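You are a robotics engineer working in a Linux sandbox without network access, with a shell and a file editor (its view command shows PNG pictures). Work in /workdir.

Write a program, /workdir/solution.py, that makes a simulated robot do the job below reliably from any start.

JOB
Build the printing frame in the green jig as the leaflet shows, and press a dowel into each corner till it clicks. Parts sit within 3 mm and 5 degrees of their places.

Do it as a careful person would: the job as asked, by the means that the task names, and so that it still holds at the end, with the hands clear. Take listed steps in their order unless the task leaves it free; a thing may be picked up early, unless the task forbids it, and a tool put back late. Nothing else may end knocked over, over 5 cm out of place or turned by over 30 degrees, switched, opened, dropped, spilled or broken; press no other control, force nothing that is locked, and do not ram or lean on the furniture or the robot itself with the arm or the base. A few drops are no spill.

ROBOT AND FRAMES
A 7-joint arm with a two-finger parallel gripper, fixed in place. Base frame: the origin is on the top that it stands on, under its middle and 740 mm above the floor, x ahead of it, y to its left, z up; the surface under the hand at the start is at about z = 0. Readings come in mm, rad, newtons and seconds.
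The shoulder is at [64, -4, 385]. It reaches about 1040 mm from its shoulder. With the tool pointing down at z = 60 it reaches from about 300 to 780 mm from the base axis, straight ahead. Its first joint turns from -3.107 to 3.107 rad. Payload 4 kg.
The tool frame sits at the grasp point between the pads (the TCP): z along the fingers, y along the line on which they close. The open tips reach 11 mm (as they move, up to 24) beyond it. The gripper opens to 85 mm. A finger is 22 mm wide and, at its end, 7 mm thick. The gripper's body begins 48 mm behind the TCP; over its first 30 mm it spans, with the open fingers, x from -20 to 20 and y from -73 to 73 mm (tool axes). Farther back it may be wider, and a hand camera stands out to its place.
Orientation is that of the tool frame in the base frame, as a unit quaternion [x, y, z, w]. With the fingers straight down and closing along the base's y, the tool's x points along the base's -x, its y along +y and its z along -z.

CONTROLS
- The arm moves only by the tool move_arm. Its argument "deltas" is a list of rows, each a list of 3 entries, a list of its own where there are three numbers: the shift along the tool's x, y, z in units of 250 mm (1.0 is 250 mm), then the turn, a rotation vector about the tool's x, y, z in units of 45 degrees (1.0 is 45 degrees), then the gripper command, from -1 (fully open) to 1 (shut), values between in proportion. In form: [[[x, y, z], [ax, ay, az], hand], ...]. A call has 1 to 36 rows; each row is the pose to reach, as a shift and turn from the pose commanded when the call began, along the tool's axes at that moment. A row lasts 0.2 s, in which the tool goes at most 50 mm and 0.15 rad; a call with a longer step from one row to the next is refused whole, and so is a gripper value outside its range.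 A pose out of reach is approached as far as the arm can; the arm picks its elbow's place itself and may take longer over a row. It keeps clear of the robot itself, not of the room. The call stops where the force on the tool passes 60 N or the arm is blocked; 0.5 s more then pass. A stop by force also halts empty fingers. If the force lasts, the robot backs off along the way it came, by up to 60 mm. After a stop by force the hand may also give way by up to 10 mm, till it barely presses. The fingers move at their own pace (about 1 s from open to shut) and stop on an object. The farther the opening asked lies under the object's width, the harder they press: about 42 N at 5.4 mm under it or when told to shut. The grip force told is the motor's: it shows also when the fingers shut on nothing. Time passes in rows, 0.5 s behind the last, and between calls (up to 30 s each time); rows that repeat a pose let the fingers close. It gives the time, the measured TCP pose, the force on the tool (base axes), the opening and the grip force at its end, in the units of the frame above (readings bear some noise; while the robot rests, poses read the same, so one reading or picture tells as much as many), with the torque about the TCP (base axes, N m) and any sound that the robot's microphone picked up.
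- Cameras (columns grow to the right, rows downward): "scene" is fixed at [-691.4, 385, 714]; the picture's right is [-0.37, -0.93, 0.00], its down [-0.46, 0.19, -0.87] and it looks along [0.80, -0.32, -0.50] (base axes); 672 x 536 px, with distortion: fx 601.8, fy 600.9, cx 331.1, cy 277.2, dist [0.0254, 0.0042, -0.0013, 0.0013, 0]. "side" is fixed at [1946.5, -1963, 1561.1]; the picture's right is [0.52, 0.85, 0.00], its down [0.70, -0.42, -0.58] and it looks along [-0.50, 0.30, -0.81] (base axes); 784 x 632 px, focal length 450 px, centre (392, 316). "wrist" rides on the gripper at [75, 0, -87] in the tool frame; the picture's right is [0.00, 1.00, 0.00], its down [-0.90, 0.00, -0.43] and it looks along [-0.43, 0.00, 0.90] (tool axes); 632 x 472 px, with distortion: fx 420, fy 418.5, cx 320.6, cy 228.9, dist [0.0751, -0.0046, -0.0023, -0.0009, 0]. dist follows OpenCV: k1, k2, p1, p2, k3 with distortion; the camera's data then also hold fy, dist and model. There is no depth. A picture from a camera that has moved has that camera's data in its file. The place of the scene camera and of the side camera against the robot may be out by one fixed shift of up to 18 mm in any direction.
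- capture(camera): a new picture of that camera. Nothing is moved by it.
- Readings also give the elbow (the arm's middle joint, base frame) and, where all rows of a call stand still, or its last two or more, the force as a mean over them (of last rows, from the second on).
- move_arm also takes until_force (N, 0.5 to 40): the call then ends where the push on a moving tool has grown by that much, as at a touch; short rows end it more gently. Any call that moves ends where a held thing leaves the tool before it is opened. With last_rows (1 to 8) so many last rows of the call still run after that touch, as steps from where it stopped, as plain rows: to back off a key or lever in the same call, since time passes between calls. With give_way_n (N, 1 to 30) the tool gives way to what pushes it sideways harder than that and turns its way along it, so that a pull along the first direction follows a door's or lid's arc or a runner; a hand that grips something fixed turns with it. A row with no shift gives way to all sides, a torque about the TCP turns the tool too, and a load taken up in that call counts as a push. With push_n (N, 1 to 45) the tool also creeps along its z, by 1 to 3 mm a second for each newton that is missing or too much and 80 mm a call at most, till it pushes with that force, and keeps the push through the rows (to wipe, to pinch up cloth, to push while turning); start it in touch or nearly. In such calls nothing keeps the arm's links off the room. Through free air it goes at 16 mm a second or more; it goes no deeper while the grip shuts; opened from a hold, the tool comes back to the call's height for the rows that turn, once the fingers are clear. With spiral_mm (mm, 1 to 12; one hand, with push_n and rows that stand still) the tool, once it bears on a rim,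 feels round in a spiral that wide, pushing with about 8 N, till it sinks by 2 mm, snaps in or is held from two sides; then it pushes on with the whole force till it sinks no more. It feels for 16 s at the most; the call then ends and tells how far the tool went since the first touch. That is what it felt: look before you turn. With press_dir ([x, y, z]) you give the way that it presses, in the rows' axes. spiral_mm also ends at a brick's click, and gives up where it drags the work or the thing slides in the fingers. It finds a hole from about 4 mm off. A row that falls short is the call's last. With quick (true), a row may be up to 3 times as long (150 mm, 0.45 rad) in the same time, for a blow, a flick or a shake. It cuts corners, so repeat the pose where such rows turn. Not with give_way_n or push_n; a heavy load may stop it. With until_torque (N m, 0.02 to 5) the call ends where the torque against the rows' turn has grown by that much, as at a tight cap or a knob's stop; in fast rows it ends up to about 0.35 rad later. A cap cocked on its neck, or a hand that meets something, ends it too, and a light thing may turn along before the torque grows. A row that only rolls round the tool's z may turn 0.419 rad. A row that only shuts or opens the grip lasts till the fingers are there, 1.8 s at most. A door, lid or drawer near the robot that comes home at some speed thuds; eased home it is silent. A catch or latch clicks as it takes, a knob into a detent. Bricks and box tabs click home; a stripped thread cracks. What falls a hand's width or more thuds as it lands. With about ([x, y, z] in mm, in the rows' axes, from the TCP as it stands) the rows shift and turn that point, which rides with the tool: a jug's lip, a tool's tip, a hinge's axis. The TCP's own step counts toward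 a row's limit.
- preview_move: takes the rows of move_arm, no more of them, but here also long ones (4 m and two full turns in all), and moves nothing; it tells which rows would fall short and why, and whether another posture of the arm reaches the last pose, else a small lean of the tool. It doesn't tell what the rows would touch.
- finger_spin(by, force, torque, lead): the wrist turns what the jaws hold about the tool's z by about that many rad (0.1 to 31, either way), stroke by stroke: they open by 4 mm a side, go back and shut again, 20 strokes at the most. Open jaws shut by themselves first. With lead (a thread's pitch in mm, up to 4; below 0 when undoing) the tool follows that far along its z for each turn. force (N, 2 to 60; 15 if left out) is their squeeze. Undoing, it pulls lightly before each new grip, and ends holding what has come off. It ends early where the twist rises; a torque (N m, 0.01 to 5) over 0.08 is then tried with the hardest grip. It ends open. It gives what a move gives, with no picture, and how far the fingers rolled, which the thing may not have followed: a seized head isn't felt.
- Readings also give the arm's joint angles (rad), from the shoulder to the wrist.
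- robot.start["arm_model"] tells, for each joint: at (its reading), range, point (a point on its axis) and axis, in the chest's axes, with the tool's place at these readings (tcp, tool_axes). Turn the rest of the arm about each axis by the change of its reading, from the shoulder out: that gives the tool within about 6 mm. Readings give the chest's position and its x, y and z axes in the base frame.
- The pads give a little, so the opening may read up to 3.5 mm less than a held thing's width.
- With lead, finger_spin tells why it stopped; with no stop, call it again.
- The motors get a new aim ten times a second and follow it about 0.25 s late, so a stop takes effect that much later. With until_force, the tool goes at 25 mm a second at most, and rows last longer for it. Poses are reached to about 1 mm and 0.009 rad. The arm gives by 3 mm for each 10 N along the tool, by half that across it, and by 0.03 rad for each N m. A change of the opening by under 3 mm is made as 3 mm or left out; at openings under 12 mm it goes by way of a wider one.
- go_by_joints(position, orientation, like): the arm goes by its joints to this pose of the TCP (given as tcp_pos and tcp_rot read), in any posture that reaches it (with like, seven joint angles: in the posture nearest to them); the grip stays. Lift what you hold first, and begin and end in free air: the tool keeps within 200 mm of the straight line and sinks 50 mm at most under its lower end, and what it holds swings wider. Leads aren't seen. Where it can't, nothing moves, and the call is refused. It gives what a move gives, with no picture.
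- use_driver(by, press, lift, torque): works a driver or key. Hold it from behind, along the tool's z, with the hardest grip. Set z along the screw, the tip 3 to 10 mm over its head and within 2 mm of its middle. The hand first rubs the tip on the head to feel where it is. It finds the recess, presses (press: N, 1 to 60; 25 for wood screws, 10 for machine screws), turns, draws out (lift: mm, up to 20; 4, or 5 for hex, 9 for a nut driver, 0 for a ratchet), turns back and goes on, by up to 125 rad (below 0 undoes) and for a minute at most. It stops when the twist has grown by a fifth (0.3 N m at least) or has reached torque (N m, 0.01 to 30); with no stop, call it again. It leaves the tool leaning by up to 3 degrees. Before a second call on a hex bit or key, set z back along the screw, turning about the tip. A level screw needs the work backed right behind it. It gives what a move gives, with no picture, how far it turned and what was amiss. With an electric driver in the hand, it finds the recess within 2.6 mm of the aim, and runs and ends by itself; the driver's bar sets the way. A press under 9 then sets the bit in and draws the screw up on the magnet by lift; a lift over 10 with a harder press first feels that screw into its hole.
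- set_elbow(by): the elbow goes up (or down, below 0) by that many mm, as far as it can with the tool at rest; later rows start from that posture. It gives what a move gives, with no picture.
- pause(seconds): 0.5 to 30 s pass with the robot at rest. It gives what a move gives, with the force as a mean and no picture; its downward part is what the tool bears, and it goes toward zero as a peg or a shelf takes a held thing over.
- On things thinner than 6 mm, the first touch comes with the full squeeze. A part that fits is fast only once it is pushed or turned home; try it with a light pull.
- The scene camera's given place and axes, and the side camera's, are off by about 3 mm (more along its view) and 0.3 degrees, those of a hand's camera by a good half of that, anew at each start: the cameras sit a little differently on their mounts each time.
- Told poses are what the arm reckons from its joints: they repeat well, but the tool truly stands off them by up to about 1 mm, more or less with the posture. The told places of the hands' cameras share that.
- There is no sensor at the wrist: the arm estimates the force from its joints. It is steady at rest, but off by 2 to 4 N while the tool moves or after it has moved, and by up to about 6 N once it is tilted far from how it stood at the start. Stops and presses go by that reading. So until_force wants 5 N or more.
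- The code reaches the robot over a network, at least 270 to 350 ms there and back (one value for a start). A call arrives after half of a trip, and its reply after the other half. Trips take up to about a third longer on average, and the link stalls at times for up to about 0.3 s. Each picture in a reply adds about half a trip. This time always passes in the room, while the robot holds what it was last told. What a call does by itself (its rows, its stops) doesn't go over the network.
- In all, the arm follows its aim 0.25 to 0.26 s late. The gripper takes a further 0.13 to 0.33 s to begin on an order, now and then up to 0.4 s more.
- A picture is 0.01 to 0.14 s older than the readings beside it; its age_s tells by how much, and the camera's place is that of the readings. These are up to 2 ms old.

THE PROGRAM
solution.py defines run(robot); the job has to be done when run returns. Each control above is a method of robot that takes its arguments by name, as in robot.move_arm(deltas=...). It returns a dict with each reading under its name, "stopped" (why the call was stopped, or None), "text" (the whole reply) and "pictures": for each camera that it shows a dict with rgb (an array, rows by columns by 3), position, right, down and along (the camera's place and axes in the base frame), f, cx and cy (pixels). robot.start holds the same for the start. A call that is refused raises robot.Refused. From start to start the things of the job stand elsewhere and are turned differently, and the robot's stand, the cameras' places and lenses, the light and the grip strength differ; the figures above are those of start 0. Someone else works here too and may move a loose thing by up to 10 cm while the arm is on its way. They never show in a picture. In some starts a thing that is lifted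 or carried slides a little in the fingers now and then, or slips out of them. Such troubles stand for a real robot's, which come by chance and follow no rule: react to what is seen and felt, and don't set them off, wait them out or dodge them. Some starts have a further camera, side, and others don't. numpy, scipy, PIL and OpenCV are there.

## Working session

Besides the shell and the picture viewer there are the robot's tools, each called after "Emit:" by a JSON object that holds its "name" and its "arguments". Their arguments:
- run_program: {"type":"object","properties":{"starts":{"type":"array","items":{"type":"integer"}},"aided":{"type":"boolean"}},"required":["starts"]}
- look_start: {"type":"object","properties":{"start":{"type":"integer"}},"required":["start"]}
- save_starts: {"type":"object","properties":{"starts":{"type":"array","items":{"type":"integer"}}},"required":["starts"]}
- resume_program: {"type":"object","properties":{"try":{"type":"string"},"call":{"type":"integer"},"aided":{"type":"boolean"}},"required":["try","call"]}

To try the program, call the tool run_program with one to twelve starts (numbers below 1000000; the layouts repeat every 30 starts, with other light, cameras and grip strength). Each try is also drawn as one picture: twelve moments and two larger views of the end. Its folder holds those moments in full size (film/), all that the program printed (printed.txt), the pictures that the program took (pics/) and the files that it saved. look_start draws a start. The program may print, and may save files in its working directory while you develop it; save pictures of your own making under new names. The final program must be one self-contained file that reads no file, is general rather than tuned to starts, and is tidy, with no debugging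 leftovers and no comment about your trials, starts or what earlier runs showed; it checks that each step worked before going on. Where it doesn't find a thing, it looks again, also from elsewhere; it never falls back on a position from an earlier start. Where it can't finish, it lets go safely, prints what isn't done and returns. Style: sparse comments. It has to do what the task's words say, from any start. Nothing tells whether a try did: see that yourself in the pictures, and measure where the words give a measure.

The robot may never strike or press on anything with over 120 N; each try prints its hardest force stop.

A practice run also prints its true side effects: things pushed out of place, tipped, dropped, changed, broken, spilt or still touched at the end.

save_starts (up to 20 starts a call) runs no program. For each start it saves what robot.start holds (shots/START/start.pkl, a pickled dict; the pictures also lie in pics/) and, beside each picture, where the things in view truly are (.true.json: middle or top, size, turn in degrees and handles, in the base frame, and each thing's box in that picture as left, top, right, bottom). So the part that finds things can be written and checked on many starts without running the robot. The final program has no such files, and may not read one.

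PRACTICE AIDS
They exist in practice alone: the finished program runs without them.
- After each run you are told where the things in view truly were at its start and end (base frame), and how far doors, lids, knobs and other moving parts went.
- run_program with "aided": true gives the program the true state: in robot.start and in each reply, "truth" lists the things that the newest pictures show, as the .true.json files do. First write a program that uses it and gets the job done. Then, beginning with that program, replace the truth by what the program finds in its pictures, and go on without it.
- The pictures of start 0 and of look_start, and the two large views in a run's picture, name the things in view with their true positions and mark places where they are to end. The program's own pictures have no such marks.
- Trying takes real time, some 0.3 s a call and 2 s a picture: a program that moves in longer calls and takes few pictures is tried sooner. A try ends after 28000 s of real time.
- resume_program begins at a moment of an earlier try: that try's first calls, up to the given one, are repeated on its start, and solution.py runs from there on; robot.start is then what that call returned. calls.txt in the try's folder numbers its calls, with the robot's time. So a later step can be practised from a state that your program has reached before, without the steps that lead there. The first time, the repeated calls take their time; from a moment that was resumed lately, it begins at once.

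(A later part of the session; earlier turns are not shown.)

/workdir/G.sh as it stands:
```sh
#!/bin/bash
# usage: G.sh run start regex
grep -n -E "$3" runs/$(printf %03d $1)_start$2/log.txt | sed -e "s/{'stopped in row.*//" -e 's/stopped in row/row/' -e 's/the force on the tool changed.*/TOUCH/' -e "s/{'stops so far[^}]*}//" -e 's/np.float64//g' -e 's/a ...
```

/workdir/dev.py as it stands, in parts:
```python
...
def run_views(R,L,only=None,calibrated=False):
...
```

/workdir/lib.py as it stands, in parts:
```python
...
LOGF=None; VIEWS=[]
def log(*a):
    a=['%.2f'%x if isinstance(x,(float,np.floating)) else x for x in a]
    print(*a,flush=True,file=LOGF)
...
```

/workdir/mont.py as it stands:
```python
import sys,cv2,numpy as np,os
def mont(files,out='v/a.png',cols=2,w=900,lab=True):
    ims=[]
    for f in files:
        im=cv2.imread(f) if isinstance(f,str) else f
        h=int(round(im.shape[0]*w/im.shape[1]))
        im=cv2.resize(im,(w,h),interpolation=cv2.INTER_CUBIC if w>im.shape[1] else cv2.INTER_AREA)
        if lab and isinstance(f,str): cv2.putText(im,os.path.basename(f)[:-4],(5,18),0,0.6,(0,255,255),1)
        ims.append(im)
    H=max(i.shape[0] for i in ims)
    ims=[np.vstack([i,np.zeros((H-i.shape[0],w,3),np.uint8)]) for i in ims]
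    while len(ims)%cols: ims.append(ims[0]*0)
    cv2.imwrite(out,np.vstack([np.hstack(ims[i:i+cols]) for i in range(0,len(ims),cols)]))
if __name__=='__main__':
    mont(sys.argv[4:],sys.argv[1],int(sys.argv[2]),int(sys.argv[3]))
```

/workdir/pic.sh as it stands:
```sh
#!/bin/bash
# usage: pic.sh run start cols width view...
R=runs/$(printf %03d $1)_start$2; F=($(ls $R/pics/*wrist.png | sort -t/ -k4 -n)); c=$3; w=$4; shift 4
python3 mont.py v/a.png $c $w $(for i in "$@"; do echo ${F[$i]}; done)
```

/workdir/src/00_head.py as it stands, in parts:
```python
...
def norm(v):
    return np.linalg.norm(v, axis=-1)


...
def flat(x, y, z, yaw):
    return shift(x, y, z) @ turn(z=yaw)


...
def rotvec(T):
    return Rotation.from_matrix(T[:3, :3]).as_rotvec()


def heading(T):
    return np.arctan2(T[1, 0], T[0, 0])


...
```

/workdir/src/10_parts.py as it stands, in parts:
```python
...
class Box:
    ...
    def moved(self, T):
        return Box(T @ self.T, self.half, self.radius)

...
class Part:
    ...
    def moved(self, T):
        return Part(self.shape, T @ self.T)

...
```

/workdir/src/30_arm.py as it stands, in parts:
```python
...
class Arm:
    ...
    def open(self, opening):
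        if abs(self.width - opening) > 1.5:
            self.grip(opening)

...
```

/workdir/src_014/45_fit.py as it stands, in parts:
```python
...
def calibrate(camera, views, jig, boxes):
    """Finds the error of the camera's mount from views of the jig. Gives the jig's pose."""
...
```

View /workdir/v/a.png

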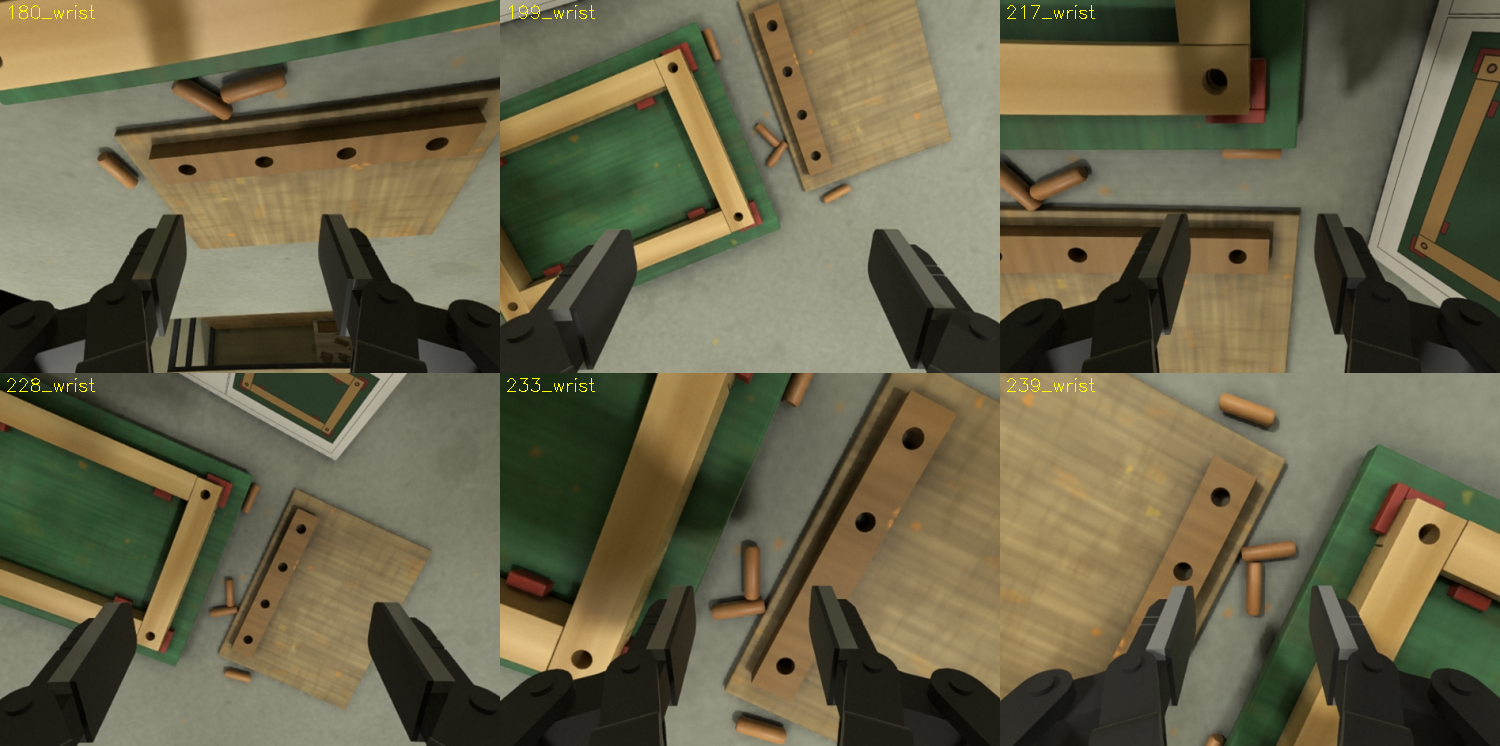

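```bash
cd /workdir; echo 37; ./G.sh 24 37 "." | grep -v sift | grep -B7 -A0 "TROUBLE" | cut -c1-140; echo 44; ./G.sh 24 44 "^(=====|TROUBLE|inspect|choose.*\(|hover|touch at|pushed|centre)" | cut -c1-150 | awk -F: '$1>450' | head -50
```

```text
37
324: . 129.40 [158.6 451.4 331.1] [-0.11 -0.26 -0.96] F [0.2 0.4 -0.3] w 85.10 
325:VIEW 17 [158.78 451.41 330.89] axis [-0.11 -0.26 -0.96] w 85.10
326:inspect jig 0.90 [139.94 407.27 -0.02] 150.19
327:check long bar 0.99 [0.01 0.74 0.16] [-0.01 -86.73 33.05]
328:===== long bar [([0. , 86. , 32.9])]
329:choose [-163.66 248.66 19.42] ((3.0), (0.5), 28.0, (46.0), ([-54.92, 0. , 34.79]), ([0.13, -0.16, -0.98]), 19)
330: . 137.20 [158.7 451.5 331.] [-0.11 -0.26 -0.96] F [0.1 0.4 -0.4] w 46.40 
331:TROUBLE there is no way for the arm
--
540:choose [299.54 536.83 38.08] ((0.5), (0.0), 28.0, (46.0), ([-28. , 0. , 20.84]), ([-0.11, -0.08, -0.99]), 1)
541: . 229.20 [121.1 363.6 330.7] [0.11 0.26 -0.96] F [0.1 1.4 -1.5] w 46.40 
542: . 232.10 [179. 450.9 266.6] [-0.1 0.18 -0.98] F [-1.3 0.7 1.4] w 46.40 
543: . 235.10 [243.2 516.6 203.] [-0.18 0.06 -0.98] F [0.1 -0.8 1.6] w 46.40 
544: . 238.00 [289.3 565.8 138.8] [-0.11 -0.08 -0.99] F [-0.4 -2. 0.6] w 46.40 
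545:VIEW 27 [289.29 565.63 138.53] axis [-0.11 -0.08 -0.99] w 46.40
546:hover fit 0.32 0.08 [297.8 535.68 41.32] [-1.74 -1.15 3.24] [-3.48 -3.41 -2.64]
547:TROUBLE the short bar is not where it was
44
781:===== long bar [([0. , -86. , 32.9]), ([0. , 86. , 32.9])]
782:choose [44.88 359.99 18.17] ((1.1), (0.0), 28.0, (46.0), ([-56. , 0. , 20.84]), ([-0., -0., -1.]), 1)
789:hover fit 0.98 1.00 [44.44 359.63 18.16] [-0.44 -0.36 -0.01] [-0.04 -0.05 0.01]
823:inspect jig 0.90 [326.33 289.35 -0.02] -0.01
825:===== long bar [([0. , 86. , 32.9])]
826:choose [-19.89 358.85 20.36] ((0.6), (0.0), 28.0, (46.0), ([-56. , 0. , 20.84]), ([0.01, -0.02, -1.]), 1)
832:hover fit 0.96 0.93 [-21.45 358.22 18.42] [-1.56 -0.63 -1.94] [1.05 0.52 -0.5]
865:inspect jig 0.84 [326.04 289.8 -0.26] -0.01
868:===== short bar [([-136. , 0. , 32.9]), ([136. , 0. , 32.9])]
869:choose [636.58 300.64 18.57] ((0.9), (0.0), 28.0, (46.0), ([-28. , 0. , 20.84]), ([-0., -0., -1.]), 1)
876:hover fit 1.00 1.00 [636.3 300.21 18.43] [-0.29 -0.43 -0.14] [0.18 0.06 0.05]
905:inspect jig 0.88 [326.39 289.42 0.04] -0.02
909:===== short bar [([136. , 0. , 32.9])]
910:choose [704.96 311.09 18.56] ((0.8), (0.0), 28.0, (46.0), ([-28. , 0. , 20.84]), ([-0., -0., -1.]), 1)
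917:hover fit 1.00 1.00 [704.41 311.2 18.28] [-0.55 0.11 -0.28] [0.08 0.1 0.03]
951:inspect jig 0.83 [326.01 289.99 -0.02] -0.03
974:===== dowel [([-136. , -86. , 40.5]), ([-136. , 86. , 40.5]), ([136. , -86. , 40.5]), ([136. , 86. , 40.5])]
977:choose [556.3 408.81 11.] ((0.5), (0.0), 10.0, (26.0), ([-0.75, -0. , 27.6]), ([0.71, 0.03, -0.71]), 1)
985:hover fit 0.95 0.95 [555.96 408.69 11.] [-0.34 -0.11 -0.] [-0. 0.02 0.02]
991:touch at False [-0. 0.18 -4.35] 0.31
1011:===== dowel [([-136. , -86. , 40.5]), ([-136. , 86. , 40.5]), ([136. , -86. , 40.5]), ([136. , 86. , 40.5])]
1027:pushed True -1.06 [0. 0.2 30.7]
1034:inspect jig 0.87 [326. 289.85 -0.08] -0.02
1039:===== dowel [([-136. , 86. , 40.5]), ([136. , -86. , 40.5]), ([136. , 86. , 40.5])]
1049:choose [510.01 381.87 5.] ((4.2), (3.5), 34.0, (52.420201433256686), ([8. , 0. , 18.18]), ([-0., -0., -1.]), 2)
1055:hover fit 0.87 0.77 [510.59 382.62 5.] [0.58 0.75 0.] [-0.03 0.01 0.56]
1061:touch at True [-0.09 0.3 -2.78] 2.95
1064:TROUBLE the fingers did not close on the dowel
1072:inspect jig 0.81 [321.28 291.49 -0.2] 1.59
1104:===== dowel [([-136. , 86. , 40.5]), ([136. , -86. , 40.5]), ([136. , 86. , 40.5])]
1114:choose [532.73 313.26 5.] ((1.9), (1.3), 34.0, (49.0), ([4. , 0. , 18.18]), ([0., 0., -1.]), 2)
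1120:hover fit 0.87 0.78 [531.29 313.5 5.01] [-1.44 0.24 0.01] [-0.01 0. -0.24]
1126:touch at True [0.08 0.3 -2.09] 2.35
1150:===== dowel [([-136. , 86. , 40.5]), ([136. , -86. , 40.5]), ([136. , 86. , 40.5])]
1151:choose [322.29 291.54 26.] ((1.0), (0.0), 10.0, (26.0), ([-0.75, -0. , 27.6]), ([-0.71, -0.02, -0.71]), 1)
1156:hover fit 0.93 0.92 [322.6 291.8 26.01] [0.3 0.27 0.] [0. -0.03 -0.11]
1163:touch at True [-0.06 -0.09 -0.46] 0.31
1181:===== dowel [([-136. , 86. , 40.5]), ([136. , -86. , 40.5]), ([136. , 86. , 40.5])]
1193:pushed True 0.30 [0.5 -2.7 11.5]
1199:inspect jig 0.87 [320.56 291.93 -0.24] 1.58
1204:===== dowel [([136. , -86. , 40.5]), ([136. , 86. , 40.5])]
1209:choose [604.52 327.62 11.] ((3.4), (2.3), 10.0, (25.0), ([-12. , 0. , 19.41]), ([0., 0., -1.]), 2)
1214:hover fit 0.88 0.86 [602.72 327.72 11.] [-1.8 0.1 0.] [0.04 -0.07 -0.16]
1221:touch at False [0.27 0.02 -1.03] 0.36
1247:===== dowel [([136. , -86. , 40.5]), ([136. , 86. , 40.5])]
1248:choose [321.4 291.33 26.] ((1.2), (0.0), 10.0, (26.0), ([-0.75, -0. , 27.6]), ([0.02, -0.71, -0.71]), 1)
1254:hover fit 1.00 1.00 [320.92 292.62 26.] [-0.49 1.28 -0.] [0.04 0. 0.02]
1261:touch at True [0.15 0.42 -0.66] 0.31
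1280:===== dowel [([136. , -86. , 40.5]), ([136. , 86. , 40.5])]
1296:pushed True -1.10 [-0.3 -2.2 22.1]
```

```bash
cd /workdir; ./G.sh 24 44 "." | sed -n '1053,1064p;1300,1400p' | grep -v -E "sift|^[0-9]*: \. .*w 8[45]" | cut -c1-140 | head -60;  ./G.sh 24 37 "." | sed -n '515,540p' | grep -v "^[0-9]*: \." | cut -c1-120
```

```text
1053: . 402.00 [517.7 381.8 102.7] [-0. -0. -1.] F [-1.9 -0.8 -0.3] w 52.40 
1054:VIEW 43 [517.76 382.35 103.13] axis [-0. 0. -1.] w 52.40
1055:hover fit 0.87 0.77 [510.59 382.62 5.] [0.58 0.75 0.] [-0.03 0.01 0.56]
1056: . 403.90 [518.9 383.3 54.6] [-0. -0. -1.] F [-2.3 -1.5 0.4] w 52.40 
1057: . 405.50 [518.4 383.6 39.8] [-0. -0. -1.] F [0.3 -0.9 -0.1] w 52.40 
1058: . 406.90 [519.2 382.5 26.6] [-0. -0. -1.] F [-0.4 0.5 0.] w 52.40 
1059: . 409.40 [518.5 383.2 20.4] [-0. -0. -1.] F [-0.5 0.2 0.1] w 52.40 row 8: TOUCH
1060: . 411.00 [518.5 383.3 20.4] [-0. -0. -1.] F [-0.7 0. 0.6] w 52.40 row 3: TOUCH
1061:touch at True [-0.09 0.3 -2.78] 2.95
1062: . 412.00 [518.3 383.2 23.7] [-0. -0. -1.] F [-1.3 -0.3 0.2] w 52.40 
1063: . 413.80 [528.1 379.8 25.7] [0.02 0. -1.] F [11.1 -2.9 -0.3] w 10.00 
1064:TROUBLE the fingers did not close on the dowel
1305:VIEW 57 [319.88 339.69 329.87] axis [-0. -0.28 -0.96] w 85.20
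1306:inspect jig 0.87 [320.6 292.05 -0.16] 1.57
1307:check long bar 0.89 [0.02 0.76 0.14] [-0.02 -86.12 33.03]
1308:check long bar 0.89 [0.16 0.65 0.01] [0.16 86.61 32.91]
1309:check short bar 0.77 [1.03 0.69 0.28] [-135.48 1.03 33.17]
1310:check short bar 0.94 [0.39 1.3 0.43] [136.91 -0.39 33.3]
1311:===== dowel [([136. , 86. , 40.5])]
1312:choose [509.53 376.63 15.] None
1313:choose [510.62 378.93 5.] None
1314:choose [509.53 376.63 15.] ((1.9), (1.1), 10.0, (25.0), ([0. , 0. , 19.41]), ([-0., -0., -1.]), 1)
1315: . 698.90 [320. 339.7 329.7] [0. -0.28 -0.96] F [-1.9 -2. 1.1] w 45.10 
1316: . 701.80 [380.5 367.9 257.6] [-0.02 -0.19 -0.98] F [-1.4 -1.4 0.8] w 45.10 
1317: . 704.70 [444.4 380.6 185.6] [-0.03 -0.09 -1.] F [-2.1 -1.4 -0.2] w 45.10 
1318: . 707.60 [510.3 376.4 114.2] [-0. -0. -1.] F [-1.9 -1.8 0.] w 45.10 
1319:VIEW 58 [510.15 376.72 114.18] axis [0. -0. -1.] w 45.10
1320:hover fit 0.79 0.85 [511.22 379.16 10.3] [1.69 2.53 -4.7] [0.41 -8.06 -1.3]
1321:choose [511.22 379.16 10.3] ((2.9), (2.4), 10.0, (25.0), ([-4.42, 0. , 23.37]), ([-0.12, -0. , -0.99]), 1)
1322: . 710.60 [518.5 379.1 112.5] [-0.12 -0.01 -0.99] F [-1.4 -1.4 -0.6] w 45.10 
1323:VIEW 59 [518.56 378.74 112.33] axis [-0.12 -0. -0.99] w 45.10
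1324:hover fit 0.93 0.93 [510.13 378.54 6.32] [-1.09 -0.62 -3.98] [-0.12 -3.09 1.42]
1325:choose [510.13 378.54 6.32] None
1326:TROUBLE no grip reaches the dowel
1327: . 716.50 [518.1 378.8 115.3] [-0.12 -0. -0.99] F [-1.4 -1.1 -0.3] w 45.10 
1332:VIEW 60 [321.18 243.83 329.53] axis [0. 0.29 -0.96] w 85.20
1333:inspect jig 0.89 [320.76 291.66 -0.04] 1.59
1334:check long bar 0.89 [0.06 0.87 0.24] [0.06 -86.16 33.13]
1335:check long bar 0.94 [0.45 0.68 0.08] [0.45 86.67 32.84]
1336:check short bar 0.83 [0.96 0.6 0.24] [-135.54 0.96 33.1]
1337:check short bar 0.95 [0.56 1.34 0.81] [136.89 -0.56 33.68]
1338:rack fit ((0.7214611872146118), ([571.57, 306.55, 0.72]))
1357:loose dowel [510.62 378.93 5.] [2.23 89.99 -0.]
1358:loose dowel [510.13 378.54 6.32] [2.26 78.85 -0.77]
1360:VIEW 61 [538.18 335.37 301.79] axis [-0.11 0.26 -0.96] w 85.20
1361:rack fit ((0.9624060150375939), ([570.82, 306.58, 0.4]))
1370:loose dowel [510.15 378.59 5.] [-177.42 89.99 -179.99]
1371:===== dowel [([136. , 86. , 40.5])]
1372:choose [510.15 378.59 5.] None
1373:choose [510.15 378.59 5.] ((1.8), (1.1), 10.0, (25.0), ([0. , 0. , 19.41]), ([-0., -0., -1.]), 1)
1374: . 735.50 [537.7 335.2 301.9] [-0.11 0.26 -0.96] F [-1.5 -1.6 1.2] w 45.10 
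1375: . 738.70 [534.6 350.5 235.9] [-0.09 0.16 -0.98] F [-1.6 -1.5 -0.5] w 45.10 
1376: . 741.80 [525.4 364.6 170.6] [-0.05 0.07 -1.] F [-0.9 0.3 0.8] w 45.10 
1377: . 744.90 [509.9 377.8 104.1] [-0. 0. -1.] F [-1.6 -2.6 0.4] w 45.10 
1378:VIEW 62 [510.04 378.08 103.97] axis [0. 0. -1.] w 45.10
1379:hover fit 0.97 0.95 [509.65 378.78 4.01] [-0.51 0.19 -0.99] [0.56 -12.39 0.21]
1380:choose [509.65 378.78 4.01] ((2.8), (2.2), 10.0, (25.0), ([4. , 0. , 21.91]), ([0.21, 0.01, -0.98]), 1)
1381: . 749.60 [509.9 363.9 104.7] [0.06 -0.04 -1.] F [-0.1 -1.6 1.6] w 45.10 
1382: . 753.00 [510.3 364. 105.1] [0.14 -0.03 -0.99] F [-0.4 -2.1 0.] w 45.10 
1383: . 756.50 [508.5 379.5 106.5] [0.21 0.01 -0.98] F [-1.5 -1.9 -0.8] w 45.10 
515:gauge 0.95 86 [0.09 0.08 0.86] [0.09 -0. 0.56] [-0.43 0.12 0.03]
516:jig in hand view 0.90 18 [0.49 -0.49 0.91] [0.02 -0.03 -0.06]
517:line up [0.71 0.92 2.]
519:VIEW 24 [44.04 363.24 72.8] axis [0.18 -0.11 -0.98] w 27.90
520:gauge 0.92 84 [0. 0.03 0.02] [-0. -0.01 0.] [-0.07 -0.01 0.01]
521:jig in hand view 0.95 19 [0.38 -0.52 0.85] [0.02 -0. -0.04]
522:line up [0.1 1.06 0.36]
526:VIEW 25 [43.76 363.39 56.45] axis [0.18 -0.1 -0.98] w 27.90
527:gauge 0.96 84 [0.06 0.39 3.29] [-0.04 -0.11 0.98] [-0.04 0.88 0.11]
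528:jig in hand view 0.95 19 [0.68 -0.6 1.6] [0.06 -0.07 -0.14]
529:set down 0 [0.11 1.26 1.74]
535:VIEW 26 [121.02 363.31 330.79] axis [0.11 0.26 -0.96] w 85.10
536:inspect jig 0.89 [140.23 406.97 -0.06] 150.18
537:check long bar 0.99 [0.01 0.81 0.15] [0.01 -86.69 33.04]
538:check long bar 0.99 [0.68 0.68 0.39] [0.68 85.89 33.23]
539:===== short bar [([-136. , 0. , 32.9]), ([136. , 0. , 32.9])]
540:choose [299.54 536.83 38.08] ((0.5), (0.0), 28.0, (46.0), ([-28. , 0. , 20.84]), ([-0.11, -0.08, -0.99]), 1)
```

```bash
cd /workdir; ./G.sh 24 37 "loose short|VIEW" | head -16 | tail -8; ./G.sh 24 37 "sift 200" | awk '$7>0.6' | head; echo 40; ./G.sh 24 40 "." | grep -v sift | grep -B9 "TROUBLE" | cut -c1-150; echo 47; ./G.sh 24 47 "." | grep -B8 "pushed True 1.14"
```

```text
31:VIEW 9 [-154.17 327.4 303.72] axis [0.11 -0.26 -0.96] w 85.10
180:VIEW 10 [370.41 556.74 286.17] axis [-0.37 0.37 -0.85] w 85.10
279:loose short bar [431.41 622.52 18.08] [131. 0.03 0.21]
280:loose short bar [279.82 775.69 17.89] [14.24 -3.36 -6.39]
291:VIEW 11 [-156.45 343.74 121.45] axis [0.13 -0.16 -0.98] w 46.40
298:VIEW 12 [-26.92 418.95 120.96] axis [0.14 -0.16 -0.98] w 27.90
302:VIEW 13 [123.67 516.38 135.56] axis [0.19 -0.11 -0.98] w 27.90
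305:VIEW 14 [122.58 516.26 72.38] axis [0.19 -0.11 -0.98] w 27.90
36: sift 200 [-142.63 326.76 18.36] 0.71 138 0.94
37: sift 200 [-142.16 326.03 18.45] 0.70 135 0.94
54: sift 200 [-142.63 326.76 18.36] 0.71 138 0.94
55: sift 200 [-142.16 326.03 18.45] 0.70 135 0.94
72: sift 200 [-142.63 326.76 18.36] 0.71 138 0.94
73: sift 200 [-142.16 326.03 18.45] 0.70 135 0.94
90: sift 200 [-142.63 326.76 18.36] 0.71 138 0.94
91: sift 200 [-142.16 326.03 18.45] 0.70 135 0.94
110: sift 200 [-142.63 326.76 18.36] 0.71 138 0.94
111: sift 200 [-142.16 326.03 18.45] 0.70 135 0.94
40
653: . 282.90 [413.2 262.7 259.5] [0.18 -0.05 -0.98] F [-0.8 0.6 -0.2] w 46.10 
654: . 286.40 [561.6 293.5 188.8] [0.09 -0.04 -1.] F [-0.3 1. 0.1] w 46.10 
655: . 289.60 [681.4 264.3 119.8] [0. -0.01 -1.] F [-0.6 0.4 0.] w 46.10 
656:VIEW 41 [681.67 263.97 120.05] axis [0. -0.01 -1.] w 46.10
657:hover fit 1.00 1.00 [681.26 235.33 19.38] [-0.81 -0.84 0.24] [0.07 -0.04 0.06]
658: . 291.60 [680.1 263.5 72.2] [-0. 0. -1.] F [0. 1.3 -0.5] w 46.10 
659: . 293.10 [681.1 263.3 57.4] [0. 0. -1.] F [0.5 0.6 -0.3] w 46.10 
660: . 294.70 [680.7 263.5 39.8] [-0. 0. -1.] F [-1. 0.1 -0.2] w 46.10 
661: . 296.60 [680.7 263.5 40.] [0. 0. -1.] F [-0.9 0.1 -0.1] w 0.00 
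662:TROUBLE the fingers did not close on the short bar
--
911:hover fit 0.92 1.00 [487.04 174.3 5.] [1.26 1.63 0.33] [-8.11 -0.55 -0.42]
912:choose [487.04 174.3 5.] ((0.6), (0.0), 10.0, (26.0), ([-0.75, -0. , 27.6]), ([-0.02, 0.71, -0.71]), 1)
913: . 388.60 [624.1 139.1 131.] [0.31 -0.38 -0.87] F [-1.4 -0.1 -1.7] w 45.10 
914: . 391.70 [675.7 133.7 131.] [0.43 -0.03 -0.9] F [-1.2 1. -2.] w 45.10 
915: . 395.10 [625.9 152. 130.6] [0.31 0.39 -0.87] F [0.3 0.7 -0.6] w 45.10 
916: . 398.40 [487.1 155.2 105.3] [-0.02 0.7 -0.71] F [1.3 1.5 -0.3] w 45.10 
917:VIEW 54 [487.87 154.76 105.28] axis [-0.02 0.7 -0.71] w 45.10
918:hover fit 1.00 1.00 [488.71 171.26 2.55] [1.67 -3.04 -2.45] [-5.33 -0.17 -0.16]
919:choose [488.71 171.26 2.55] None
920:TROUBLE no grip reaches the dowel
--
1275: . 813.80 [220.9 302.5 151.4] [-0. -0. -1.] F [0.5 -0.9 -0.3] w 85.20 
1276: . 817.20 [276.8 176.3 329.1] [0.28 0. -0.96] F [0.4 1.3 -2.3] w 85.20 
1277:VIEW 80 [276.99 176.1 329.3] axis [0.28 -0. -0.96] w 85.20
1278:inspect jig 0.87 [322.72 176.93 -0.68] 97.50
1279:check long bar 0.89 [0.01 0.33 0.1] [0.01 -85.87 32.81]
1280:check long bar 0.88 [1.41 0.51 0.5] [-1.41 86.49 33.39]
1281:check short bar 0.87 [0.32 0.9 0.04] [-135.75 0.32 32.93]
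1282:check short bar 0.77 [0.89 1.02 0.28] [136.22 0.89 33.15]
1283:sight dowel [((0.48), ([-1.23, 1.36, -3.98])), ((0.62), ([0.21, -0.35, 1.44])), ((0.62), ([1.16, -1.5 , 5.05]))]
1284:TROUBLE the dowel does not stand where it was set
47
807:sight hole 0.72 69 [1.45 -0.31 -0.21] [-0.02 -0. 0.03]
808:sight dowel [((0.93), ([-4.17, -1.77, -2.45])), ((1.0), ([-1.85, -0.72, 2.06])), ((0.94), ([-0.36, -0.03, 4.97]))]
809: . 465.20 [298.2 86.4 102.9] [-0.12 -0.07 -0.99] F [-0.6 -1. -1.4] w 0.00 
810: . 467.50 [298.6 86.6 89.6] [-0.12 -0.07 -0.99] F [-1.6 -2.3 0.2] w 0.00 row 7: TOUCH
811: . 468.90 [299. 86.8 89.4] [-0.12 -0.07 -0.99] F [-1.6 0.5 0.7] w 0.00 row 3: TOUCH
812:press touch [-1.46 0.23 0.] [0.96 0.25 7.94] [-1.6 0.5 0.7]
813: . 471.00 [299.3 86.7 86.3] [-0.12 -0.07 -0.99] F [-1.8 -0.5 9.8] w 0.00 
814: . 472.90 [298.5 86.8 82.6] [-0.12 -0.07 -0.99] F [-1.4 -0.8 9.9] w 0.00 {'heard': 'snap'}
815:pushed True 1.14 [-1.4 -0.8 9.9]
```

```bash
cd /workdir; for s in 36 37 38 39 40 41 43 44 45 47; do ./G.sh 24 $s "^camera"; done; ./G.sh 24 40 "^(inspect|sight hole|peck|aim change|hover|press touch|pushed|line up|set down|jig in)" | cut -c1-110 | tail -52 | head -60; ./G.sh 24 37 "." | sed -n '180,290p' | grep -E "sift" | awk '$7>0.62' | sort -u -k4,7 | head
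```

```text
25:camera [0.91 -0.76 -0.76] [-0.06 0.14 0.11]
25:camera [0.98 -1.51 1.93] [-0.08 0.01 -0.04]
30:camera [1.06 -1.23 -2.2] [-0.13 0.07 -0.31]
28:camera [0.61 -1.7 -2.74] [-0.13 -0.06 0.04]
26:camera [0.95 0.45 0.81] [0.04 0.08 0.]
26:camera [0.57 0.64 -2.78] [0.06 0.13 -0.07]
27:camera [1.42 0.62 -1.87] [0.07 -0.16 -0.06]
28:camera [-0.1 -1.63 0.66] [-0.12 -0. -0.09]
24:camera [0.45 -1.39 -0.39] [0.08 0.21 0.16]
25:camera [-0.45 -0.43 -4.76] [0.1 0.17 0.09]
996:sight hole 1.00 93 [-0.14 0.11 0.82] [-0.09 0.05 0.05]
997:aim change [0.17 -0.1 0.01] 9.07
1000:peck 0 0 [0.49 -0.42 4.58] [-1.8 -1.1 11.8]
1002:peck -1.80 0 [0.29 -0.22 5.78] [-1.6 0.3 13.9]
1004:peck 1.80 0 [0.19 0.58 5.58] [-0.9 0.6 13.9]
1006:peck -0.90 1.60 [0.29 0.08 0.17] [0.2 1.9 1.1]
1018:sight hole 0.71 54 [2.34 -0.84 -0.03] [0. 0. 0.28]
1023:press touch [-2.49 0.94 0.] [0.45 0.01 9.8] [0.7 0. 1.6]
1029:pushed True 0.00 [-0.2 0.4 18.7]
1036:inspect jig 0.80 [322.47 176.95 -0.66] 97.48
1047:hover fit 0.90 0.88 [552.88 376.69 7.53] [-1.52 -3.53 2.54] [-1.45 4.39 0.54]
1051:hover fit 0.99 1.00 [552.76 376.51 4.99] [-0.13 -0.18 -2.54] [1.43 -4.37 -0.9]
1055:hover fit 0.99 0.97 [552.87 376.46 4.99] [0.11 -0.05 -0.] [0. -0.01 -0.13]
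1069:sight hole 0.99 65 [-1.65 1.96 0.43] [0.02 -0.02 -0.13]
1070:aim change [1.9 -1.6 0.01] 9.28
1073:peck 0 0 [0.13 0.59 6.37] [-0.6 1.7 17.4]
1075:peck -1.80 0 [0.02 -0.05 6.17] [-0.6 2.2 16.6]
1077:peck 1.80 0 [-0.26 0.12 -0.03] [-1.3 0.8 0.6]
1088:sight hole 0.71 59 [0.08 2.19 0.28] [-0. -0.05 0.33]
1093:press touch [0.3 -2.68 0.] [0.62 -0.05 9.84] [-0.3 1.5 1.3]
1096:pushed False 8.64 [1. 2.9 28.8]
1103:inspect jig 0.82 [322.62 176.87 -0.61] 97.46
1112:sight hole 0.67 47 [-2.05 -0.27 0.6] [-0.01 -0.04 0.01]
1125:inspect jig 0.86 [322.65 176.83 -0.85] 97.46
1134:sight hole 0.71 59 [-1.32 1.5 0.] [-0.01 -0.01 0.01]
1139:press touch [1.52 -1.31 0.] [0.52 -0.01 9.74] [-0.6 -0.5 2.6]
1144:pushed True 0.24 [2.2 1.3 22.4]
1151:inspect jig 0.87 [322.67 176.93 -0.79] 97.46
1165:hover fit 0.96 1.00 [726.17 113.5 5.] [-1.26 -1.57 -0.] [-0.01 0. 2.64]
1182:sight hole 1.00 55 [-5.74 0.33 1.] [0.01 0.11 0.13]
1183:aim change [5.62 0.71 0.02] 9.67
1186:peck 0 0 [0.36 0.13 6.77] [-2. -1.3 14.6]
1188:peck -1.80 0 [0.06 0.03 7.07] [-2.6 -1.9 13.9]
1190:peck 1.80 0 [-0.14 -0.37 -0.13] [1.1 0.1 -0.6]
1202:sight hole 0.87 129 [-1.8 0.76 0.55] [-0.02 -0.17 0.46]
1207:press touch [1.82 0.18 0.] [0.82 0.26 8.8] [0.5 0.4 2.]
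1214:pushed True -0.20 [-0.7 0.5 21.8]
1221:inspect jig 0.91 [322.8 176.92 -0.52] 97.49
1234:hover fit 0.95 0.96 [489.79 170.32 4.99] [1.09 -2.94 -0.01] [-0.01 -0. -0.04]
1238:hover fit 0.97 0.96 [489.8 170.45 4.99] [0.01 0.13 -0.01] [0.02 0. -0.15]
1254:sight hole 1.00 52 [-0.25 -0.27 0.35] [0.01 -0.06 0.03]
1255:aim change [0.21 0.12 0.01] 10.37
1258:peck 0 0 [0.46 0.7 6.18] [0.7 1.8 16.1]
1260:peck -1.80 0 [0.32 0.19 6.18] [0.9 0. 15.4]
1262:peck 1.80 0 [0.39 -0.18 -0.02] [-1.3 0.5 1.]
1274:sight hole 0.18 17 [-0.86 1.33 0.09] [0.01 0.08 -2.04]
1278:inspect jig 0.87 [322.72 176.93 -0.68] 97.50
1288:inspect jig 0.87 [322.66 176.99 -0.69] 97.48
1309:sight hole 0.81 96 [-2.09 2.99 -0.34] [-0.03 -0. -0.05]
1314:press touch [2.47 -2.61 0.] [0.25 0.79 8.2] [-0.4 0.3 1.8]
1319:pushed True -0.80 [0.2 -0.3 21.6]
1325:inspect jig 0.84 [322.8 177.09 -0.69] 97.51
270: sift 34.00 [173.77 666.29 11.16] 0.97 50 0.00
271: sift 34.00 [175.3 664.78 11.] 0.84 38 0.89
185: sift 200 [279.58 778.27 16.47] 0.75 99 0.83
184: sift 200 [279.82 775.69 17.89] 0.98 151 0.00
274: sift 34.00 [318.8 486.06 5.] 0.72 54 0.00
272: sift 34.00 [368.97 504.14 17.08] 0.82 24 0.22
268: sift 34.00 [370.07 502.58 5.] 0.99 53 0.00
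246: sift 200 [416.61 621.75 53.71] 0.65 128 0.00
273: sift 34.00 [423.13 548.15 17.01] 0.73 28 0.22
269: sift 34.00 [424.73 545.48 5.] 0.98 56 0.00
```

```bash
cd /workdir; ./G.sh 24 40 "^(VIEW|camera|leaflet|rack)" | head -14; ./G.sh 24 40 "^inspect" | head -5; ./pic.sh 24 40 3 420 0 1 2 3 4 5 6 7 8
```

```text
5:VIEW 1 [-78.23 430.17 485.78] axis [-0.48 -0.2 -0.86] w 85.20
7:VIEW 2 [144.93 452.46 515.78] axis [-0.26 0.11 -0.96] w 85.20
9:VIEW 3 [412.75 289.69 515.7] axis [-0.11 0.26 -0.96] w 85.20
11:VIEW 4 [512.61 -3.32 515.33] axis [0.11 0.25 -0.96] w 85.20
13:VIEW 5 [403.05 -289.73 515.54] axis [0.26 0.11 -0.96] w 85.20
14:leaflet [[4.48 370. 540. 0.]
19:VIEW 6 [371.29 179.35 366.3] axis [-0.28 -0. -0.96] w 85.20
22:VIEW 7 [338.36 23.44 333.11] axis [0.11 0.48 -0.87] w 85.20
25:VIEW 8 [280.35 180.08 367.35] axis [-0.02 -0. -1.] w 85.20
26:camera [0.95 0.45 0.81] [0.04 0.08 0.]
27:rack [[0.97 31. 365. 6.14]
29:rack [[2.41 617. 235. 0.]
32:VIEW 9 [110.39 321.92 163.44] axis [-0.51 0. -0.86] w 85.20
353:VIEW 10 [610.37 247.59 255.25] axis [-0.02 0.01 -1.] w 85.20
513:inspect jig 0.92 [326.1 178.85 0.09] 97.51
572:inspect jig 0.96 [322.61 176.74 -0.67] 97.47
601:inspect jig 0.84 [322.79 177.02 -0.46] 97.47
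646:inspect jig 0.85 [322.83 176.91 -0.58] 97.46
670:inspect jig 0.82 [326.13 179. 0.13] 97.54
```

View /workdir/v/a.png

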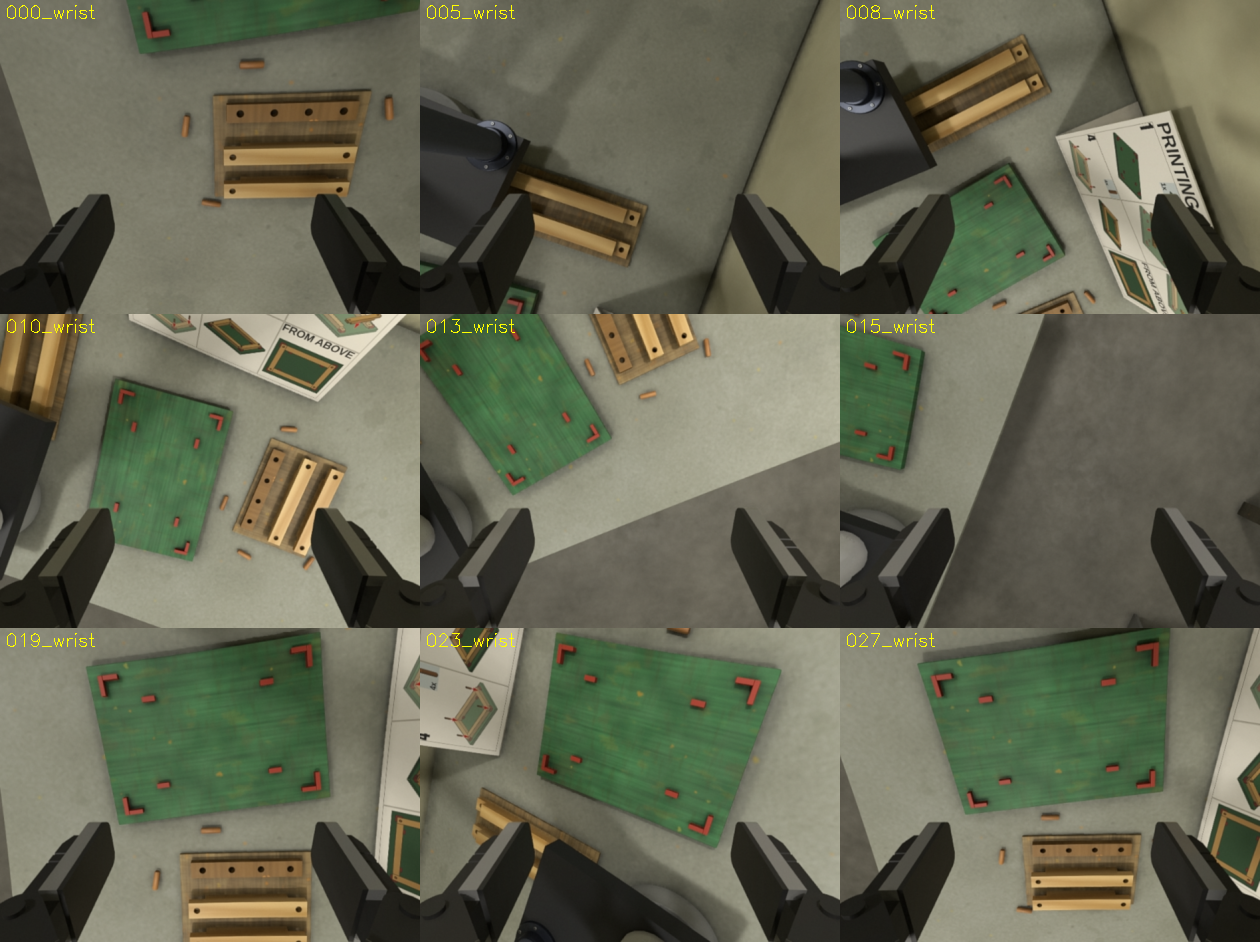

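```bash
cd /workdir; cat > t14.py <<'EOF'
exec(open('lib.py').read()); from dev import *
L=globals(); import sys,re
for s in map(int,sys.argv[1:]):
    R=f'runs/024_start{s}'; lines=open(R+'/log.txt').read().split('\n'); n=0; ins=[]
    for l in lines:
        if l.startswith('VIEW'): n=int(l.split()[1])
        if l.startswith('inspect'): ins.append((n,[float(x) for x in re.findall(r'-?\d+\.?\d*',l)]))
        if l.startswith('camera'): nc=n
    cam,V=run_views(R,L,only=list(range(nc+1))+[i for i,_ in ins]); LOGF=open('/dev/null','w')
    a=ins[0][1]; jig=flat(a[1],a[2],0,a[4]*DEG)
    bars=[b for sl in SLOTS[:4] for b in sl.moved(jig).boxes]
    P=np.array([x[1][1:3] for x in ins]); print(s,'inspect spread',np.ptp(P,0),'yaws',[round(heading(V[i].tool)/DEG) for i in range(nc-2,nc+1)],sorted(set(round(heading(V[i].tool)/DEG/10)*10 for i,_ in ins)))
    seen={}
    for i,_ in ins: seen.setdefault(round(heading(V[i].tool)/DEG/30),i)
    for name,idx in (('survey',list(range(nc+1))),('all',list(range(nc+1))+list(seen.values()))):
        cam.error=np.eye(4); J=calibrate(cam,[V[i] for i in idx],jig,STAND+(bars if name=='all' else []))
        res=[Fit(JIG,J,[V[i]],(3,3,0.4,0.05,0.05,1),STAND+bars*(i>nc)).T[:3,3]-J[:3,3] for i in list(range(nc-2,nc+1))+list(seen.values())]
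        print('  ',name,cam.error[:3,3],np.degrees(rotvec(cam.error)),J[:3,3],'res',norm(np.array(res)[:,:2]))
EOF
python3 t14.py 40 36 37 38 39 41 43 45 47
```

```text
40 inspect spread [3.66 2.26] yaws [180, 15, 180] [-180, 0, 180]
   survey [0.95 0.45 0.81] [0.04 0.08 0.  ] [325.46 177.67  -0.02] res [1.28 0.52 0.6  1.31 3.01 1.46]
   all [ 0.66 -0.13  0.81] [ 0.06  0.08 -0.09] [324.99 177.85  -0.04] res [0.65 1.55 0.24 0.7  1.88 0.85]
36 inspect spread [1.89 0.93] yaws [90, -82, 98] [-90, 90]
   survey [ 0.91 -0.76 -0.76] [-0.06  0.14  0.11] [324.8  290.72  -0.02] res [0.17 0.07 0.11 0.3  0.77]
   all [ 1.04 -0.75 -0.7 ] [-0.05  0.1   0.1 ] [324.67 290.65  -0.01] res [0.14 0.17 0.15 0.22 0.52]
37 inspect spread [0.84 1.14] yaws [-112, 61, -112] [-110, 70]
   survey [ 0.97 -1.5   1.93] [-0.08  0.01 -0.04] [139.95 407.5   -0.  ] res [0.21 0.12 0.41 0.22 0.58]
   all [ 1.01 -1.59  1.86] [-0.09 -0.   -0.05] [139.95 407.4    0.  ] res [0.13 0.07 0.34 0.18 0.42]
38 inspect spread [0.76 1.56] yaws [90, -90, 90] [-90, 90]
   survey [ 1.06 -1.23 -2.2 ] [-0.13  0.07 -0.31] [375.08 239.67  -0.03] res [0.35 0.07 0.3  1.38 0.11]
   all [ 0.89 -1.18 -2.12] [-0.14  0.07 -0.3 ] [374.99 239.43  -0.01] res [0.32 0.43 0.34 0.9  0.03]
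39 inspect spread [1.09 0.79] yaws [45, -127, 53] [-130, 40, 50]
   survey [ 0.61 -1.7  -2.74] [-0.13 -0.06  0.04] [434.6  -25.21   0.01] res [0.1  0.3  0.22 0.48 0.21 0.33]
   all [ 0.9  -1.77 -2.75] [-0.14 -0.09  0.05] [434.64 -25.22  -0.01] res [0.1  0.15 0.14 0.35 0.18 0.26]
41 inspect spread [0.62 0.87] yaws [180, -1, 179] [0]
   survey [ 0.57  0.64 -2.78] [ 0.06  0.13 -0.07] [303.95 241.21  -0.06] res [0.23 0.61 0.24 1.01]
   all [ 0.27  0.73 -2.78] [ 0.07  0.15 -0.08] [303.93 241.06  -0.03] res [0.19 0.44 0.21 0.69]
43 inspect spread [1.09 0.81] yaws [180, 0, -180] [-20, 20, 160]
   survey [ 1.42  0.62 -1.87] [ 0.07 -0.16 -0.06] [333.15 218.9   -0.03] res [0.12 0.1  0.22 0.21 0.61 0.15]
   all [ 1.27  0.35 -1.77] [ 0.06 -0.15 -0.07] [333.09 218.95  -0.04] res [0.22 0.09 0.27 0.08 0.35 0.07]
45 inspect spread [0.72 0.76] yaws [45, -127, 53] [-130, 40, 50]
   survey [ 0.46 -1.39 -0.39] [0.08 0.21 0.15] [435.27 -24.67  -0.03] res [0.2  0.13 0.53 0.68 0.43 0.16]
   all [ 0.59 -1.55 -0.45] [0.08 0.19 0.14] [435.32 -24.61  -0.03] res [0.26 0.36 0.49 0.45 0.37 0.11]
47 inspect spread [0.84 0.65] yaws [180, 15, -180] [-180, -20, 0, 160]
   survey [-0.45 -0.44 -4.76] [0.1  0.17 0.09] [379.06 221.99  -0.02] res [0.39 0.27 0.03 0.29 0.07 0.65 0.24]
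   all [-0.33 -0.6  -4.58] [0.08 0.15 0.09] [378.95 222.02  -0.01] res [0.52 0.34 0.18 0.17 0.06 0.56 0.08]
```

```bash
cd /workdir; ./G.sh 24 37 "." | sed -n '331,500p' | grep -E "VIEW|loose|sift 200.* 0\.[7-9][0-9] [0-9]" | sort -u -k2 | head -20;  ./pic.sh 24 37 2 632 18 27
```

```text
335:VIEW 18 [158.59 451.4 330.39] axis [-0.11 -0.26 -0.96] w 85.10
433:VIEW 19 [-182.27 292.67 302.52] axis [0.11 -0.26 -0.96] w 85.10
499:VIEW 20 [-202.92 295.86 120.67] axis [0.13 -0.16 -0.98] w 46.40
429:loose dowel [173.77 666.29 11.16] [-45.42 73. 176.95]
431:loose dowel [319.41 486.01 5.] [-51.66 90. 179.76]
427:loose dowel [370.07 502.58 5.] [-138.82 90. 179.51]
428:loose dowel [424.73 545.48 5.] [-119.63 90. -179.64]
424:loose long bar [-163.66 248.66 19.42] [129.28 0.05 0.15]
491:loose long bar [-164.2 248.53 18.1] [129.24 0.02 0.07]
426:loose short bar [279.82 775.69 17.89] [14.24 -3.36 -6.39]
430:loose short bar [299.54 536.83 38.08] [135.64 -1.31 7.42]
425:loose short bar [431.41 622.52 18.08] [131. 0.03 0.21]
436: sift 200 [-193.44 284.36 16.93] 0.73 142 0.94
437: sift 200 [-194.27 285.24 15.48] 0.73 142 1.00
350: sift 200 [299.54 536.83 38.06] 0.75 83 0.89
339: sift 200 [299.54 536.83 38.08] 0.75 83 0.00
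351: sift 200 [299.55 536.85 37.98] 0.75 83 0.89
352: sift 200 [299.55 536.85 38.03] 0.75 83 0.89
353: sift 200 [299.65 537.03 37.63] 0.75 83 0.89
```

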